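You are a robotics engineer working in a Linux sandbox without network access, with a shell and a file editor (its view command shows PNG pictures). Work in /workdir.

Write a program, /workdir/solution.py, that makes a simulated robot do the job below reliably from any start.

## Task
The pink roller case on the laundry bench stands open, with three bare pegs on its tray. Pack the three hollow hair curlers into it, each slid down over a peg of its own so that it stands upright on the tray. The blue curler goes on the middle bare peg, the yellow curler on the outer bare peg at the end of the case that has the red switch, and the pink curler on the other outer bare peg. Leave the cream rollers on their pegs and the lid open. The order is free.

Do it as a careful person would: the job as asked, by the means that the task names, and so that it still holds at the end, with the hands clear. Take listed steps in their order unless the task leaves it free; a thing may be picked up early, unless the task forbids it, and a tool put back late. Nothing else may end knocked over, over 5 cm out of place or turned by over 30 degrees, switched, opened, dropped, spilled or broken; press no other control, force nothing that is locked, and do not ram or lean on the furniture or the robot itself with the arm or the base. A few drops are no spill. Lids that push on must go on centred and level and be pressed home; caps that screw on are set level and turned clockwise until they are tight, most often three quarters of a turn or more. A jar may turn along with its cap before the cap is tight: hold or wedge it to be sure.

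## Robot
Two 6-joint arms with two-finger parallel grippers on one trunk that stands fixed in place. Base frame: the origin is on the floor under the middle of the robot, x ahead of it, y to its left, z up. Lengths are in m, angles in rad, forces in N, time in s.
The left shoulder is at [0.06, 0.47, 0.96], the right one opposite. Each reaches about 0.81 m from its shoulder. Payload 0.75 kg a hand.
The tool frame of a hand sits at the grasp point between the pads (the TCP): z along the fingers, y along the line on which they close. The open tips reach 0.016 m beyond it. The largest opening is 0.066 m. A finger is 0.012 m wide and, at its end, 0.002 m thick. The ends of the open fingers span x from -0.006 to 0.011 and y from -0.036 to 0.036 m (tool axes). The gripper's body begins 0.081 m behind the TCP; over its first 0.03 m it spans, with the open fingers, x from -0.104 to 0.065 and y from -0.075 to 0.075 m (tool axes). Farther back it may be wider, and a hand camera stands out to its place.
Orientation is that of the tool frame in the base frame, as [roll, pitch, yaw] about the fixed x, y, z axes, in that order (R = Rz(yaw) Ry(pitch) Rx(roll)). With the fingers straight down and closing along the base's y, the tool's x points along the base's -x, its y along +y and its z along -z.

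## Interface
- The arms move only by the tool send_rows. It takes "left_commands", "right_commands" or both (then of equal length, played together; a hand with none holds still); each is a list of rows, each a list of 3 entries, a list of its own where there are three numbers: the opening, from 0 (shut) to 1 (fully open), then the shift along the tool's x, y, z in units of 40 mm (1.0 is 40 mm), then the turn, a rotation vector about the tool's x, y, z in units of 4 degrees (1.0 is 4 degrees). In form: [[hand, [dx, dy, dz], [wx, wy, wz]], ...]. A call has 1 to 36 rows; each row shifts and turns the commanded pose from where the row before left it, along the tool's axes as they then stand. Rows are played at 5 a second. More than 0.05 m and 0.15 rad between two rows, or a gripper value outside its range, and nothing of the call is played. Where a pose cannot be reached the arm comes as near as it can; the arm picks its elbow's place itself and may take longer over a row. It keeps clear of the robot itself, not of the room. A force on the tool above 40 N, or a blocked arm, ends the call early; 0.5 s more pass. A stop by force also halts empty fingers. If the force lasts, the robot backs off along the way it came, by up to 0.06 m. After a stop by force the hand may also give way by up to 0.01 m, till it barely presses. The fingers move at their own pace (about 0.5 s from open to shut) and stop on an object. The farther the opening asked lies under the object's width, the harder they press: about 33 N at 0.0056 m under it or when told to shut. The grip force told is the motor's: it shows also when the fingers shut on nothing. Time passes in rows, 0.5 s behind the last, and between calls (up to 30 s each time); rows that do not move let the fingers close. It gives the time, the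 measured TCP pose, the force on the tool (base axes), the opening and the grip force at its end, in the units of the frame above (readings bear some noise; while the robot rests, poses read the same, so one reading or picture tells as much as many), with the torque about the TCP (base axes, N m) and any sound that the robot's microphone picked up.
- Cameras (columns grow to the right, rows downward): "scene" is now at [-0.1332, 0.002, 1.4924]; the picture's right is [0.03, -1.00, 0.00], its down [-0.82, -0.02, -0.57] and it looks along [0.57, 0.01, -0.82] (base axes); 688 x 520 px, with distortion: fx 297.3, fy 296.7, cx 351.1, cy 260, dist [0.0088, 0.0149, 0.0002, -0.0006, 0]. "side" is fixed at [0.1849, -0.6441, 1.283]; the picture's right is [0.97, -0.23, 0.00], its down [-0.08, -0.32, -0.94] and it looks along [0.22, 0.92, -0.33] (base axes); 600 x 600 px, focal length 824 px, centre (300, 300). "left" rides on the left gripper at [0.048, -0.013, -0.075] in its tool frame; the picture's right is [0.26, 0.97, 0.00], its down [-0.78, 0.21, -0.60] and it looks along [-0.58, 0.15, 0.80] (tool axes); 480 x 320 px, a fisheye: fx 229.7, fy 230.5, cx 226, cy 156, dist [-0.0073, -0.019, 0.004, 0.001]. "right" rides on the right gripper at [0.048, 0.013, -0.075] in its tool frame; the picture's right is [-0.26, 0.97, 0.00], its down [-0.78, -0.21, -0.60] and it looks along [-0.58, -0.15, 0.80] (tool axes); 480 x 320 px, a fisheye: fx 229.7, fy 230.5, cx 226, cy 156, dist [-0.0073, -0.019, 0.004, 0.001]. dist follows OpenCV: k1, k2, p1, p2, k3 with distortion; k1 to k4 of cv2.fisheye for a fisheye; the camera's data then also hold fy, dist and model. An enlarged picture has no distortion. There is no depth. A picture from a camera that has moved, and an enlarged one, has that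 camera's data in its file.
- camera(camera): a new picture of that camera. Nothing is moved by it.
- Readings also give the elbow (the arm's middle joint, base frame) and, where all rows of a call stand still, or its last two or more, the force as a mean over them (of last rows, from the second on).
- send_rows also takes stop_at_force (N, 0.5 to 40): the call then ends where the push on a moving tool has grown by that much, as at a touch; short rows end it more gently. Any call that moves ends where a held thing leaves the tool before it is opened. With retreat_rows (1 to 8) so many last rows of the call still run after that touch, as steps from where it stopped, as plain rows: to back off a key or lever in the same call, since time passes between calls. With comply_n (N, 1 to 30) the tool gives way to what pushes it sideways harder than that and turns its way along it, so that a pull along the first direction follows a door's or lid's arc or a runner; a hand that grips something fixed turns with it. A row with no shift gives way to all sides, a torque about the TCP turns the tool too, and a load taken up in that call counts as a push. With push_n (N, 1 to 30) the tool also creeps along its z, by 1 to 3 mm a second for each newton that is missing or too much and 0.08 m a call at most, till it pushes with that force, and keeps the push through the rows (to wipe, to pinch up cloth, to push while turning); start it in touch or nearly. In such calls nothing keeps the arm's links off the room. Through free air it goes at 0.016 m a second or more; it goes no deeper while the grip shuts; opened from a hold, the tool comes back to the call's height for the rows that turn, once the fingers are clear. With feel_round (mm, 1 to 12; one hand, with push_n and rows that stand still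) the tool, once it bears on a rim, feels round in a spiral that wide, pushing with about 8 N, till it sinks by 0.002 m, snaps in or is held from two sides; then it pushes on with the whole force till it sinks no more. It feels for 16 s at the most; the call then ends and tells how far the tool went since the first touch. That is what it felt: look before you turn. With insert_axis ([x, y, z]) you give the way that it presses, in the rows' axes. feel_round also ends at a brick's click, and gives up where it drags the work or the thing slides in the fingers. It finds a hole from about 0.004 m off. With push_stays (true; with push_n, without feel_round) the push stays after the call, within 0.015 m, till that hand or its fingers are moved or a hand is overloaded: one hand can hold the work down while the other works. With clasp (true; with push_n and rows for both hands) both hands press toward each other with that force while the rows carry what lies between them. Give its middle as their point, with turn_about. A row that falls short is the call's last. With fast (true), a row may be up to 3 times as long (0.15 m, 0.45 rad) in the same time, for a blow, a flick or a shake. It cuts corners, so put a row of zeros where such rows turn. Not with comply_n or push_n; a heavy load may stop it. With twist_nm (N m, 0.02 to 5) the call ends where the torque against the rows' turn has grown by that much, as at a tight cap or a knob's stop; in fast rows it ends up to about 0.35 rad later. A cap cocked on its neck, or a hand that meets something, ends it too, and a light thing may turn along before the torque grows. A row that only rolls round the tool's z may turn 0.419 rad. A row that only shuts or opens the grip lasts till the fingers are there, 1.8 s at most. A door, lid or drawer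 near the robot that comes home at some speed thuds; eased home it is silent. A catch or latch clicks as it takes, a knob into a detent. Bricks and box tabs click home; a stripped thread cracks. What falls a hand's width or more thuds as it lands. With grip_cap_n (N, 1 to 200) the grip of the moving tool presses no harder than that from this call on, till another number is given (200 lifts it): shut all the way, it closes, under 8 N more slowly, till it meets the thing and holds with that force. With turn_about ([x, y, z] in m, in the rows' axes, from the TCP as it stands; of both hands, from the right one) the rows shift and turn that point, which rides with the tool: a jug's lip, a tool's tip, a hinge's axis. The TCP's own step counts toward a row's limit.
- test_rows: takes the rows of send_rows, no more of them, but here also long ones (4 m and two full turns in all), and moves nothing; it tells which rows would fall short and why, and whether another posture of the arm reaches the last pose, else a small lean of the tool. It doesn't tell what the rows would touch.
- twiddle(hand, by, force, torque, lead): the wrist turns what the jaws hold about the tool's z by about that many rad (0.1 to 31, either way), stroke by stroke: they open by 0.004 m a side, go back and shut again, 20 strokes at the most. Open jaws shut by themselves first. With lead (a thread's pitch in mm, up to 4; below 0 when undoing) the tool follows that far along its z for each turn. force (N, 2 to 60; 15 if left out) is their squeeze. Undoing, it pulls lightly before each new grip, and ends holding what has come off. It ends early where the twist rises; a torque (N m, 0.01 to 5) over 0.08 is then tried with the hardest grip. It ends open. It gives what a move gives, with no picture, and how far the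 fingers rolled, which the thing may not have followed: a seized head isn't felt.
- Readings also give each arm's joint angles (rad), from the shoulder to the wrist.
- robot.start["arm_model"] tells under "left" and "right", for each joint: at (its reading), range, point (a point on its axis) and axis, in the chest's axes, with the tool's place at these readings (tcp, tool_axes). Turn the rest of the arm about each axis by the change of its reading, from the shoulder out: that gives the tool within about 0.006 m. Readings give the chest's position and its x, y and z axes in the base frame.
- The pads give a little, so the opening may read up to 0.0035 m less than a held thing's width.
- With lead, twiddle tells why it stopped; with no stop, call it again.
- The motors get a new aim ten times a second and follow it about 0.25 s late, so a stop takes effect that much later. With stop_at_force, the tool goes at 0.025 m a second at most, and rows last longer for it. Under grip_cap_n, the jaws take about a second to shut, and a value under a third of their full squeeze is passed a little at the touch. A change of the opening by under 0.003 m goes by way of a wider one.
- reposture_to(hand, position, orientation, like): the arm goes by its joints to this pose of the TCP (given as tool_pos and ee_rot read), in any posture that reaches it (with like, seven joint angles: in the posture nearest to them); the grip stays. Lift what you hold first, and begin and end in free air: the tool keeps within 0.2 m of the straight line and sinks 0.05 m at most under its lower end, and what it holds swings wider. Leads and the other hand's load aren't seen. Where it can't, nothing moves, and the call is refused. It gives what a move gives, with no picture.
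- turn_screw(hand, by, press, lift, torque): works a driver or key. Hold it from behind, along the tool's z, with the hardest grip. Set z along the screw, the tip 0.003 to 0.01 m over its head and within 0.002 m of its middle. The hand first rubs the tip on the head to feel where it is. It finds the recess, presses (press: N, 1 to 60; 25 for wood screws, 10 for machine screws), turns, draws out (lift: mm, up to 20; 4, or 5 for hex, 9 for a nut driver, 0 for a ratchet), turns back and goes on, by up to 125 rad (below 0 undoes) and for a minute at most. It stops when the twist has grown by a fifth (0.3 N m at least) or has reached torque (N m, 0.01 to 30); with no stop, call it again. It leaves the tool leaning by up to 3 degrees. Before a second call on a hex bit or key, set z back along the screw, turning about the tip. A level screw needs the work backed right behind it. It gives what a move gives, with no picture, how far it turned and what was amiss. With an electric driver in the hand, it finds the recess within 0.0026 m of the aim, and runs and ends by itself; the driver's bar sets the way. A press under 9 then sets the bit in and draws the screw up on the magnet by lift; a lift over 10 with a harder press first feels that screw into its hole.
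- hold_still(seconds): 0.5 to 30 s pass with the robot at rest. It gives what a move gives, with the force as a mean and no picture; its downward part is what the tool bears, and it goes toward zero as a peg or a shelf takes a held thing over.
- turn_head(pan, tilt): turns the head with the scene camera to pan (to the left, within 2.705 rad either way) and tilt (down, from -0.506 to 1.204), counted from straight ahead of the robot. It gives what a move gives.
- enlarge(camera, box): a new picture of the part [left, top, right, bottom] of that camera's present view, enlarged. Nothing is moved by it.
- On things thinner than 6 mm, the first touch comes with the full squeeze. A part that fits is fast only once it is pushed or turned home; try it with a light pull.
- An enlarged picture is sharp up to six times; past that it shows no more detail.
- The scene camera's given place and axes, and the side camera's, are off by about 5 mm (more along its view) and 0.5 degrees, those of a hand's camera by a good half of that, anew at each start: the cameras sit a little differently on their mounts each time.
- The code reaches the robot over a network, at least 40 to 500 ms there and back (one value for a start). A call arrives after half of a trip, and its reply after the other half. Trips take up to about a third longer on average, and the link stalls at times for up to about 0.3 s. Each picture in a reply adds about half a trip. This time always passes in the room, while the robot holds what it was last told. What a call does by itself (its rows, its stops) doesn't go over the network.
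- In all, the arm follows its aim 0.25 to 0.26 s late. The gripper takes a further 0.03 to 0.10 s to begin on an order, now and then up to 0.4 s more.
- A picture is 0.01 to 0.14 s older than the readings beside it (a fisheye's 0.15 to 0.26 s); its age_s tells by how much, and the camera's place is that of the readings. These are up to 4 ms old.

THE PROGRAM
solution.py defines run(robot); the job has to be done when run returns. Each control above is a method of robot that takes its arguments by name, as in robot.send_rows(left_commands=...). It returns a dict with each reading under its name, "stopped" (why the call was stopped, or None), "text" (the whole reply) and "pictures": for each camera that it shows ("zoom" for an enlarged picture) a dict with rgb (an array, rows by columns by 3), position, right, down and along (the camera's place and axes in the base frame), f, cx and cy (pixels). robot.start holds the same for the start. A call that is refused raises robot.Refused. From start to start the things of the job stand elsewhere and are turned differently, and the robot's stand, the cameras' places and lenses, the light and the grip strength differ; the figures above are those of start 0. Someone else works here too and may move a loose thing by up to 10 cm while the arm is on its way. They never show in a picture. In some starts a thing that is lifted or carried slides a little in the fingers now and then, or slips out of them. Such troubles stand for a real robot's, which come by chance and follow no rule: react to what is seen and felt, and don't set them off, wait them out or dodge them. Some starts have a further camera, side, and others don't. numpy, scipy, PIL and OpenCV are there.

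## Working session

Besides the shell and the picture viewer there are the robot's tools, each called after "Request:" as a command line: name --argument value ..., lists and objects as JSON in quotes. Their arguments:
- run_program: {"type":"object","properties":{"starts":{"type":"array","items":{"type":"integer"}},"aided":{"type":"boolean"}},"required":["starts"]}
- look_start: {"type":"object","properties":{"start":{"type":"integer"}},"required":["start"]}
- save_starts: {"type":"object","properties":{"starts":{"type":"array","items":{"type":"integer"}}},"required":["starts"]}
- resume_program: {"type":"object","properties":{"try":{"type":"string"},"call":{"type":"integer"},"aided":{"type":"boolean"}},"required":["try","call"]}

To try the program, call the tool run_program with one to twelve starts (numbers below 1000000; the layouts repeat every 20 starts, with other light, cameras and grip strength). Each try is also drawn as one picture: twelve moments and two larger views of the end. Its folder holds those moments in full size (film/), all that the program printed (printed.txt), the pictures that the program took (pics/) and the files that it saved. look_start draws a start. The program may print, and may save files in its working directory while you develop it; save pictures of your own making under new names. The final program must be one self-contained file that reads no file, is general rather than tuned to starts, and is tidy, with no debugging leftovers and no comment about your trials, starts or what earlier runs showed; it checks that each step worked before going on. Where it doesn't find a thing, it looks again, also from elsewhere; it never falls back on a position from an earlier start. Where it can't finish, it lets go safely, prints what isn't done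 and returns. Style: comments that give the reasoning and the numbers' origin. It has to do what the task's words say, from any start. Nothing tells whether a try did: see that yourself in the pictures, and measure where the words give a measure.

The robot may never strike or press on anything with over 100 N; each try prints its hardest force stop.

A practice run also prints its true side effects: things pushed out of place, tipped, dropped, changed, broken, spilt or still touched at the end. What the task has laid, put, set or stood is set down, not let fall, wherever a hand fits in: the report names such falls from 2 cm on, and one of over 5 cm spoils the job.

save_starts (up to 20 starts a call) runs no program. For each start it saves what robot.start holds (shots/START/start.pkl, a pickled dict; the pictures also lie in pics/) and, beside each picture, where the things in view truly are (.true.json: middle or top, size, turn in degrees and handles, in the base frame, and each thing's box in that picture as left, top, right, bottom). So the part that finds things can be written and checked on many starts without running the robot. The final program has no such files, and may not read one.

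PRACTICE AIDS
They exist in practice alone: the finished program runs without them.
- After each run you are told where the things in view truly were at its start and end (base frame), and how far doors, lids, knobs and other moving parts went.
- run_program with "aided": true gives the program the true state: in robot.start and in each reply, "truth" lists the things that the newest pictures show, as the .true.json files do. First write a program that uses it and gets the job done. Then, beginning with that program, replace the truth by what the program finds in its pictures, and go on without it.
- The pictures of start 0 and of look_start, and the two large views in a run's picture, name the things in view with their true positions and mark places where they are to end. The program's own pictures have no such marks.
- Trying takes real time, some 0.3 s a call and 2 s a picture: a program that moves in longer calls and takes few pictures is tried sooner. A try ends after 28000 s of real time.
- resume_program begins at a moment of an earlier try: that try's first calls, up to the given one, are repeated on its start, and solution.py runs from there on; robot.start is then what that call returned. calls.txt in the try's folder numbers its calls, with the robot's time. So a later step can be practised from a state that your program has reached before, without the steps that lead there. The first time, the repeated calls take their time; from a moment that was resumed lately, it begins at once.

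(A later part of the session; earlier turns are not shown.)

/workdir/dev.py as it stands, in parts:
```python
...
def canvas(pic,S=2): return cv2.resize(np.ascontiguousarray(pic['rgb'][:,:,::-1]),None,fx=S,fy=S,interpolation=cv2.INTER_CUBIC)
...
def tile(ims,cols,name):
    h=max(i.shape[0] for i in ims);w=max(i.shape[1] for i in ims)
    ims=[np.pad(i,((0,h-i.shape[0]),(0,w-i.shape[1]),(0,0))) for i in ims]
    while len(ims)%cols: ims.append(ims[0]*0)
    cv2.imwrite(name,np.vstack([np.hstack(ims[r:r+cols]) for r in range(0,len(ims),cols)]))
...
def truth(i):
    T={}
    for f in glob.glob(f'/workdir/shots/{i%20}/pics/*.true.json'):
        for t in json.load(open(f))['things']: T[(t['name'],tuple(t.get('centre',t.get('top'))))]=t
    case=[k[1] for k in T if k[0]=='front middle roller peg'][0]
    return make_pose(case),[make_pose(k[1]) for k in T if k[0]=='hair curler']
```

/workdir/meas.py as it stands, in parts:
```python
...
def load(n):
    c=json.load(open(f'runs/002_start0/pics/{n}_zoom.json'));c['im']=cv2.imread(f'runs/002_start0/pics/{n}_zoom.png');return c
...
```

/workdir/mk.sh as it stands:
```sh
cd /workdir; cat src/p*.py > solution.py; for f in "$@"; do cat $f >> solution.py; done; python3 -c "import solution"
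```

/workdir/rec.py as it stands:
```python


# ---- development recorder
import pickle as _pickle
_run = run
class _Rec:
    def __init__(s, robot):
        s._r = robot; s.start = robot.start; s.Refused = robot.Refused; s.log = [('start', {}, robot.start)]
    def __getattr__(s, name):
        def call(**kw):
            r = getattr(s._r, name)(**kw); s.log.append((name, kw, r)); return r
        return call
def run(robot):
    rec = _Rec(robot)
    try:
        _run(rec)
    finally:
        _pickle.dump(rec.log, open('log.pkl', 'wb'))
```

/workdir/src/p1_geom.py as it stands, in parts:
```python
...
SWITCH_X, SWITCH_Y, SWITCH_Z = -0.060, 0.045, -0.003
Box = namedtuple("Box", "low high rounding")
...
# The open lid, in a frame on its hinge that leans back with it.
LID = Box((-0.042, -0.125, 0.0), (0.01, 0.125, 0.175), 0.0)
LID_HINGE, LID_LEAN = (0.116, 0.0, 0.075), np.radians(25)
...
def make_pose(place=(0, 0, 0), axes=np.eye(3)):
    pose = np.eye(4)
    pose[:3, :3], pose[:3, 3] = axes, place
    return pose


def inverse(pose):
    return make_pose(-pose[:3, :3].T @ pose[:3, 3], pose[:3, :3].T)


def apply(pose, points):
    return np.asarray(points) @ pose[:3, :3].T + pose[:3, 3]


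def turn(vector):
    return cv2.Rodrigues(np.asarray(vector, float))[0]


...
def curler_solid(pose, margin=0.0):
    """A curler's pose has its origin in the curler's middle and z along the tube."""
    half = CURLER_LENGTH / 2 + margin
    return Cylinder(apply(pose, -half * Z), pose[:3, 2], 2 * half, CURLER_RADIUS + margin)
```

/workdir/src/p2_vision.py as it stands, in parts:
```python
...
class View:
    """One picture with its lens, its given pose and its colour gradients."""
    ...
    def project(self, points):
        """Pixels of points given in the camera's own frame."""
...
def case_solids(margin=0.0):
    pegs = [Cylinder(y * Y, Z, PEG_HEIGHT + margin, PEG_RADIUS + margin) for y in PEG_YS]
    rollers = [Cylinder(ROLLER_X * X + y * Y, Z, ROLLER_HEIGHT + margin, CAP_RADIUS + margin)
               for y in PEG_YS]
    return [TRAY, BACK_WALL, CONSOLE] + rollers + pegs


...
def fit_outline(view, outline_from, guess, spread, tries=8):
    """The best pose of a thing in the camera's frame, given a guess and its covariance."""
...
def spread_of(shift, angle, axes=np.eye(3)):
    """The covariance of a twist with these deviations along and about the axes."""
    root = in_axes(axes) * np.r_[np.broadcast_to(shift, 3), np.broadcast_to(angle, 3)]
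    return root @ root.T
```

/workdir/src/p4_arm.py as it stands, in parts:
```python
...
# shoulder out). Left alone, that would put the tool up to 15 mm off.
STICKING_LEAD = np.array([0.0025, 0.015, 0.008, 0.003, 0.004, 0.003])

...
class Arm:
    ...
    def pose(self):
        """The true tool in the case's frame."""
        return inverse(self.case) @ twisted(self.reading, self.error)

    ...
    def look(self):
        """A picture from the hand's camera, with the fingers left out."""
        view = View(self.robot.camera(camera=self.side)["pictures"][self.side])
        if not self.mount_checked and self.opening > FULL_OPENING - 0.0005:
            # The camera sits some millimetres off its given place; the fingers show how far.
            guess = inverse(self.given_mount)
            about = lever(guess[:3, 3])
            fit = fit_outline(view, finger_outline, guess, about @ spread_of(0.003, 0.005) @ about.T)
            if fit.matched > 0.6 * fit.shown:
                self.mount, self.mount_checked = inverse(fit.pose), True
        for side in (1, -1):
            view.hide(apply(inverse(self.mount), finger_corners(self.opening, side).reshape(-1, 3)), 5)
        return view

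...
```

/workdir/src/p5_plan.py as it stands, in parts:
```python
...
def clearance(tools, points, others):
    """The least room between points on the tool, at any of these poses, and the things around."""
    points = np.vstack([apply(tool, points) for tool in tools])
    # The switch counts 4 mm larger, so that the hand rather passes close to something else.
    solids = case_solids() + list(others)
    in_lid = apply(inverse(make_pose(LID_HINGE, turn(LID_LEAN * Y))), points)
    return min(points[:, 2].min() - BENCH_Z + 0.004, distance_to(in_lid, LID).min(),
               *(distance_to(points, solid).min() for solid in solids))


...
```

```bash
cd /workdir && ls runs runs/004*/ && cat replay.py dev.py mont.py
```

```text
runs:
002_start0
003_start0
004_start0

runs/004_start0/:
calls.txt
film
film.png
log.pkl
pics
printed.txt
solution.py
"""replay.py RUN [-i a:b] [-q] [-s src]: re-run the run's own solution on its recorded replies, with diagnostics"""
import sys,pickle,glob,types,numpy as np,cv2,argparse
ap=argparse.ArgumentParser();ap.add_argument('run');ap.add_argument('-i');ap.add_argument('-m',action='store_true');ap.add_argument('-s');ap.add_argument('-o',default='v/a.png');ap.add_argument('-z',type=float,default=1.0);ap.add_argument('-c',type=int,default=4)
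a=ap.parse_args()
d=glob.glob(f'runs/{int(a.run):03d}_*')[0]
np.set_printoptions(suppress=True,linewidth=220,formatter={'float':lambda v:'%5.1f'%v})
S=types.ModuleType('S');src=open(a.s or d+'/solution.py').read().split('# ---- development recorder')[0];exec(compile(src,'S','exec'),S.__dict__)
L=pickle.load(open(d+'/log.pkl','rb'))
class Done(BaseException):pass
class R:
    start=L[0][2];i=0;Refused=type('Refused',(Exception,),{});last=None
    def __getattr__(s,n):
        def f(**kw):
            R.i+=1
            if R.i>=len(L) or L[R.i][0]!=n: print('replay ends at',R.i,n);raise Done
            r=R.last=L[R.i][2]
            if r['stopped']: print(R.i,'STOPPED',r['stopped'])
            ex=[l for l in r['text'].split('\n') if not l.startswith(('left_','right_','chest','head','t:','taken')) and 'joints allow' not in l and 'times; it' not in l]
            if ex: print(R.i,ex)
            return r
        return f
IM={}
oi=S.View.__init__
def init(s,p): oi(s,p);s.i=R.i;s.z=a.z*480/p['rgb'].shape[1];s.im=cv2.resize(np.ascontiguousarray(p['rgb'][:,:,::-1]),None,fx=s.z,fy=s.z,interpolation=cv2.INTER_AREA if s.z<1 else cv2.INTER_CUBIC);cv2.putText(s.im,str(R.i),(3,16),0,.6,(0,255,0),2);IM[R.i]=s.im
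S.View.__init__=init
def draw(v,pose,of,col):
    o=of(S.inverse(pose)[:3,3])
    if not len(o):return
    px=v.project(S.apply(pose,o[::1 if a.z>1.5 else 2,0]))
    for p in px[v.shows(px)]: cv2.circle(v.im,tuple(np.round(((p+.5)*v.z-.5)*8).astype(int).tolist()),6,col,-1,cv2.LINE_AA,3)
ofit=S.fit_outline;notes=[]
def fit(v,of,g,sp,*k,**kw):
    f=ofit(v,of,g,sp,*k,**kw);n=getattr(of,'func',of).__name__[:4]
    if n=='curl':n=of.keywords['colour'][:4]
    notes.append('%s %d/%d=%.2f'%(n,f.matched,f.shown,f.matched/max(f.shown,1)));draw(v,f.pose,of,(0,255,0) if S.is_good(f) else (0,0,255));return f
S.fit_outline=fit
ofc=S.find_curler
def fc(v,cam,col,oth,*k,**kw):
    p=ofc(v,cam,col,oth,*k,**kw)
    if p is not None:
        of=S.partial(S.curler_outline,colour=col,pose=p,others=oth);g=S.inverse(cam)@p;draw(v,g,of,(255,255,0));f=S.refine(v,of,g,g,S.spread_of(1e-4,1e-3),(1.5,))
        print(R.i,'found',col,p[:3,3]*1e3,'tilt %.0f'%np.degrees(np.arccos(min(1,abs(p[2,2])))),'%d/%d=%.2f'%(f.matched,f.shown,f.matched/max(f.shown,1)),'tint %.2f'%S.tinted_share(v,g,col),cmp(p),' '.join(notes))
    else: print(R.i,'not found',col)
    notes.clear();return p
S.find_curler=fc
def things(r):
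    t=r.get('truth') or []
    return t['things'] if isinstance(t,dict) else t
O=[t['top'] for t in things(L[0][2]) if t['name']=='front middle roller peg']
def cmp(p):
    T=[t for t in things(R.last) if t['name']=='hair curler']
    if not T or not O:return ''
    t=min(T,key=lambda t:np.linalg.norm(np.array(t['centre'])-O[0]-p[:3,3]))
    return 'est-true %s true tilt %s'%((p[:3,3]+O[0]-t['centre'])*1e3,t['tilt'])
def wrap(name,get):
    o=getattr(S.Job,name,None)
    if o is None:return
    def f(s,arm,*k,**kw):
        try: x=o(s,arm,*k,**kw)
        except Exception: print(R.i,name,'FAILED',' '.join(notes));notes.clear();raise
        p=get(arm,x);g=S.inverse(arm.pose)@p
        print(R.i,name[8:12],'|'.join(notes),'at',p[:3,3]*1e3,'tilt %.1f'%np.degrees(np.arccos(min(1,abs(p[2,2])))),cmp(p),'in hand',g[:3,3]*1e3,'%.1f %.1f'%(np.degrees(np.arctan2(-g[0,2],-g[2,2])),np.degrees(g[1,2])),'op',arm.opening);notes.clear();return x
    setattr(S.Job,name,f)
wrap('look_at_curler',lambda arm,x:x);wrap('look_at_held',lambda arm,x:arm.pose@(x if isinstance(x,np.ndarray) else arm.grip))
if a.m:
    om=S.Arm.move
    def mv(s,pose,*k,**kw):
        p0=s.pose[:3,3].copy();x=om(s,pose,*k,**kw);print('   ',R.i,'move',(pose[:3,3]-p0)*1e3,'err',(s.pose[:3,3]-pose[:3,3])*1e3,'F',R.last[s.side+'_ft_force'],'bend %.2f'%s.angles(s.reading)[2]);return x
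    S.Arm.move=mv
try: S.run(R())
except Done: pass
if a.i:
    if ':' in a.i: lo,hi=map(int,a.i.split(':'));ims=[IM[i] for i in IM if lo<=i<=hi]
    else: ims=[IM[int(i)] for i in a.i.split(',')]
    h=max(i.shape[0] for i in ims);w=max(i.shape[1] for i in ims);ims=[np.pad(i,((0,h-i.shape[0]),(0,w-i.shape[1]),(0,0))) for i in ims]
    c=min(a.c,len(ims))
    while len(ims)%c: ims.append(ims[0]*0)
    cv2.imwrite(a.o,np.vstack([np.hstack(ims[r:r+c]) for r in range(0,len(ims),c)]))
import sys,pickle,glob,json,time
src=''.join(open(f).read() for f in sorted(glob.glob('/workdir/src/p*.py')))
open('/workdir/sol.py','w').write(src)
from sol import *
np.set_printoptions(suppress=True,linewidth=220,formatter={'float':lambda v:'%6.1f'%v})
def tool(r,h): return make_pose(r[h+'_tool_pos'],Rotation.from_euler('xyz',r[h+'_ee_rot']).as_matrix())
def canvas(pic,S=2): return cv2.resize(np.ascontiguousarray(pic['rgb'][:,:,::-1]),None,fx=S,fy=S,interpolation=cv2.INTER_CUBIC)
def draw(im,view,pose,of,col=(0,255,0),S=2):
    o=of(inverse(pose)[:3,3])
    if not len(o): return
    px,n=project_outline(view,pose,o)
    for p in px[view.shows(px)]: cv2.circle(im,tuple(np.round(((p+.5)*S-.5)*8).astype(int).tolist()),7,col,-1,cv2.LINE_AA,3)
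def tile(ims,cols,name):
    h=max(i.shape[0] for i in ims);w=max(i.shape[1] for i in ims)
    ims=[np.pad(i,((0,h-i.shape[0]),(0,w-i.shape[1]),(0,0))) for i in ims]
    while len(ims)%cols: ims.append(ims[0]*0)
    cv2.imwrite(name,np.vstack([np.hstack(ims[r:r+cols]) for r in range(0,len(ims),cols)]))
def mmdeg(t): return np.r_[t[:3]*1e3,np.degrees(t[3:])]
def truth(i):
    T={}
    for f in glob.glob(f'/workdir/shots/{i%20}/pics/*.true.json'):
        for t in json.load(open(f))['things']: T[(t['name'],tuple(t.get('centre',t.get('top'))))]=t
    case=[k[1] for k in T if k[0]=='front middle roller peg'][0]
    return make_pose(case),[make_pose(k[1]) for k in T if k[0]=='hair curler']
import sys,cv2,numpy as np
# usage: mont.py out cols height files...
out,cols,h=sys.argv[1],int(sys.argv[2]),int(sys.argv[3])
ims=[]
for f in sys.argv[4:]:
    im=cv2.imread(f); im=cv2.resize(im,(int(im.shape[1]*h/im.shape[0]),h),interpolation=cv2.INTER_AREA if im.shape[0]>h else cv2.INTER_CUBIC)
    cv2.putText(im,'/'.join(f.split('/')[1:2])+' '+f.split('/')[-1][:-4],(3,14),0,0.45,(0,255,0),1); ims.append(im)
w=max(i.shape[1] for i in ims)
ims=[np.pad(i,((0,0),(0,w-i.shape[1]),(0,0))) for i in ims]
while len(ims)%cols: ims.append(ims[0]*0)
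cv2.imwrite(out,np.vstack([np.hstack(ims[r:r+cols]) for r in range(0,len(ims),cols)]))
```

View /workdir/start0/pics/000_side.png

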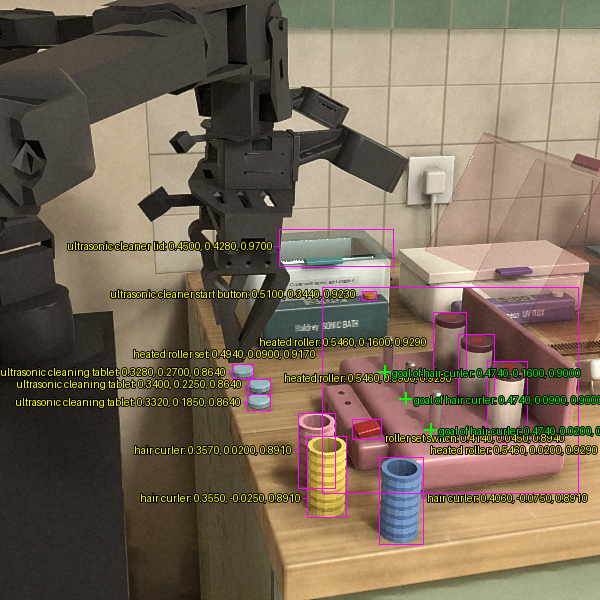

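```bash
cd /workdir && cat > t6.py <<'E'
from dev import *
ims=[]
lean=np.radians(float(sys.argv[1]));dep=float(sys.argv[2]);L=float(sys.argv[3]);hx=float(sys.argv[4]);hz=float(sys.argv[5])
for i in range(20):
    s=pickle.load(open(f'shots/{i}/start.pkl','rb'))
    if 'side' not in s['pictures']: continue
    p=s['pictures']['side'];v=View(p);case,cs=truth(i)
    tc=inverse(v.pose)
    f=fit_outline(v,partial(case_outline,others=[curler_solid(c) for c in cs]),tc@case,spread_of(0.008,0.01,tc[:3,:3]))
    print(i,p['position'],f.matched,f.shown)
    im=canvas(p,2);lid=f.pose@make_pose((hx,0,hz),turn(lean*Y))
    C=np.array(list(itertools.product((-dep,0),(-.12,.12),(0,L))));px=(v.project(apply(lid,C))+.5)*2
    for q in px: cv2.circle(im,tuple(np.round(q).astype(int).tolist()),3,(0,255,0),-1)
    c=px.mean(0).astype(int);x0=np.clip(c[0]-300,0,im.shape[1]-600);y0=np.clip(c[1]-250,0,im.shape[0]-600)
    ims.append(im[y0:y0+600,x0:x0+600])
    if len(ims)==6:break
tile(ims,3,'v/a.png')
E
python3 t6.py 25 0.075 0.16 0.116 0.075
```

```text
0 [   0.2   -0.6    1.3] 363.57139929775093 641
1 [   0.4   -0.6    1.3] 252.75784022151163 508
2 [  -0.2    0.5    1.3] 400.0688848585918 669
3 [   0.1   -0.7    1.2] 361.0723053096377 657
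4 [  -0.2    0.5    1.3] 362.3440649621223 667
5 [  -0.3    0.5    1.2] 388.4303483064703 668
```

View /workdir/v/a.png

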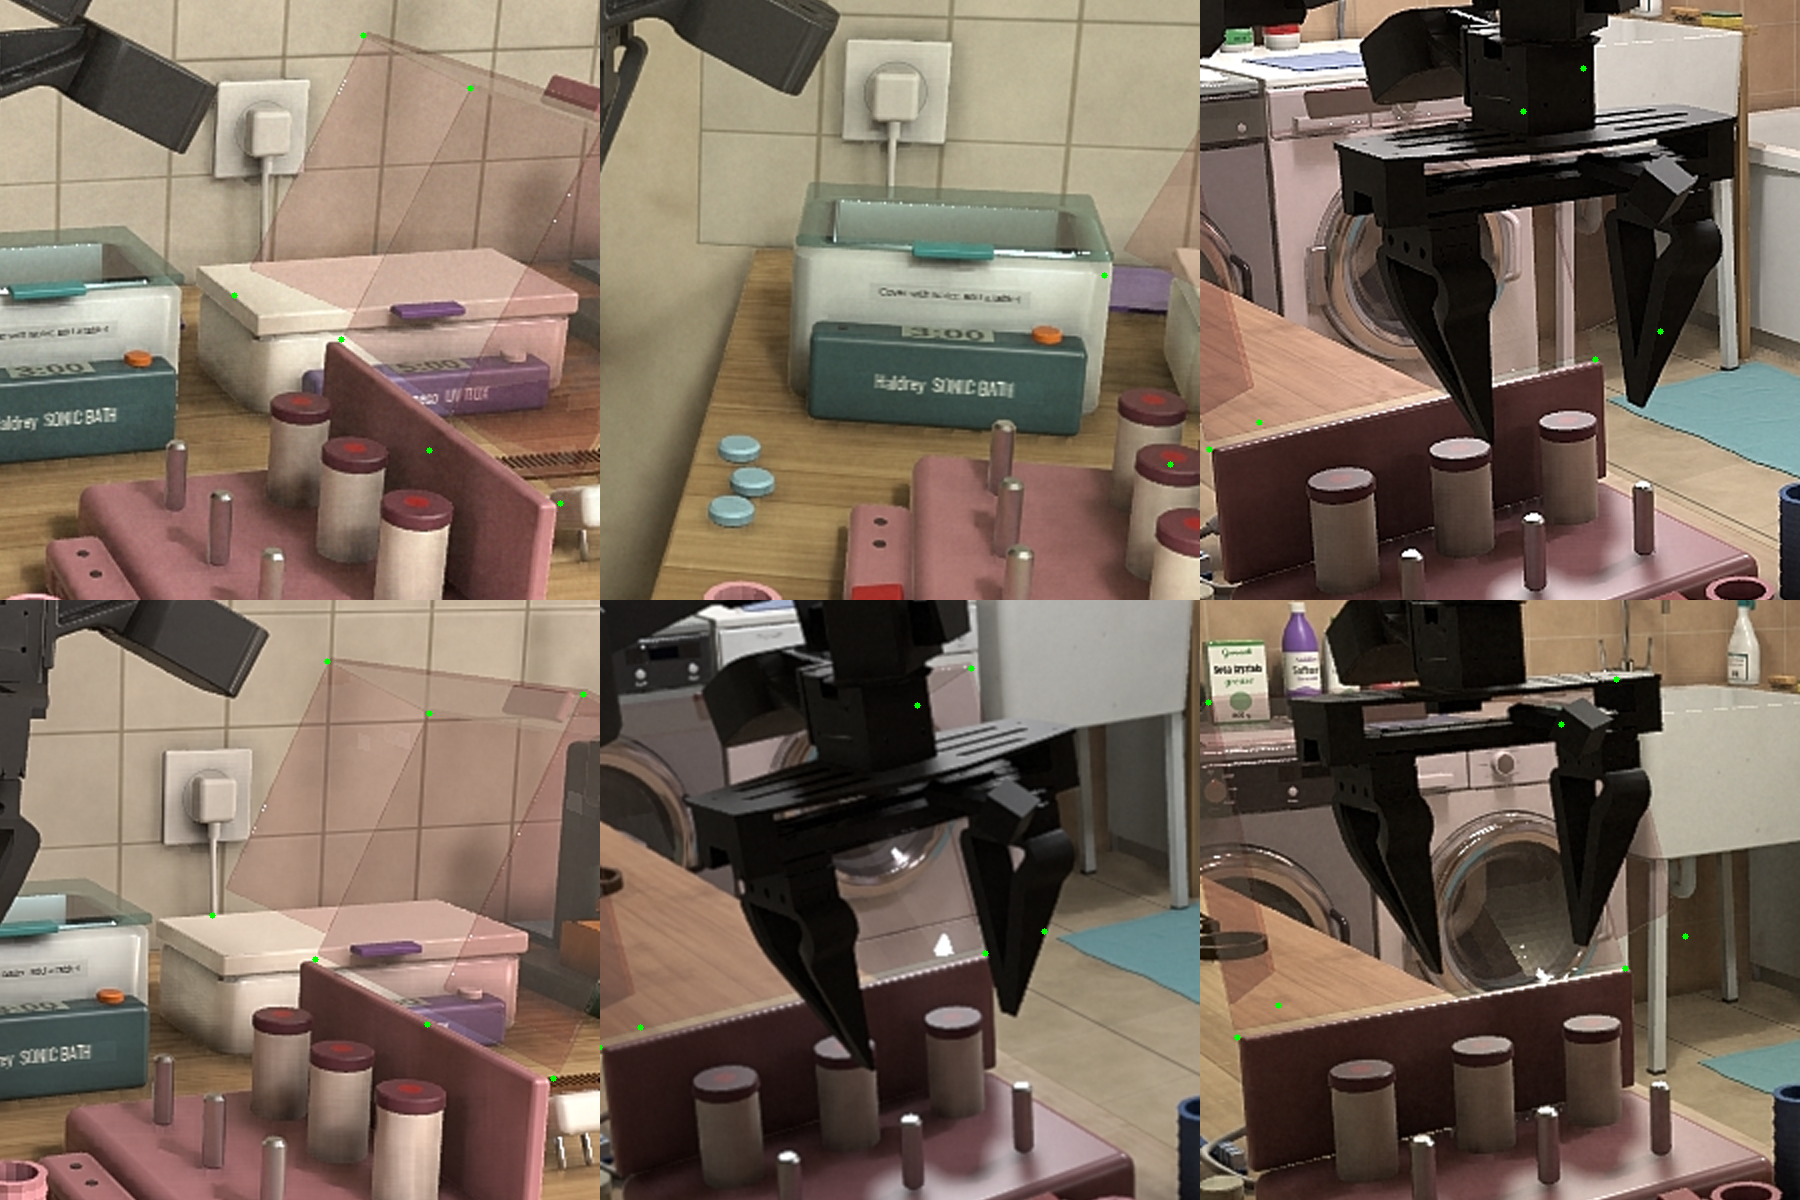

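```bash
cd /workdir && python3 - <<'E'
import re
def sub(f,a,b):
    s=open(f).read();assert a in s,(f,a);open(f,'w').write(s.replace(a,b))
sub('src/p1_geom.py','LID = Box((-0.042, -0.125, 0.0), (0.01, 0.125, 0.175), 0.0)','LID = Box((-0.075, -0.12, 0.015), (0.003, 0.12, 0.175), 0.0)')
sub('src/p4_arm.py','np.array([0.0025, 0.015, 0.008, 0.003, 0.004, 0.003])','np.array([0.002, 0.012, 0.0065, 0.0025, 0.003, 0.0025])')
sub('src/p4_arm.py','FULL_OPENING - 0.0005','FULL_OPENING - 0.001')
sub('src/p5_plan.py','''    solids = case_solids() + list(others)
''','''    solids = case_solids() + list(others) + [Box((-0.074, y - 0.017, -0.02), (-0.046, y + 0.017, 0.006), 0.004) for y in (SWITCH_Y, -SWITCH_Y)]
''')
E
sh mk.sh rec.py
```

```text
(no output)
```

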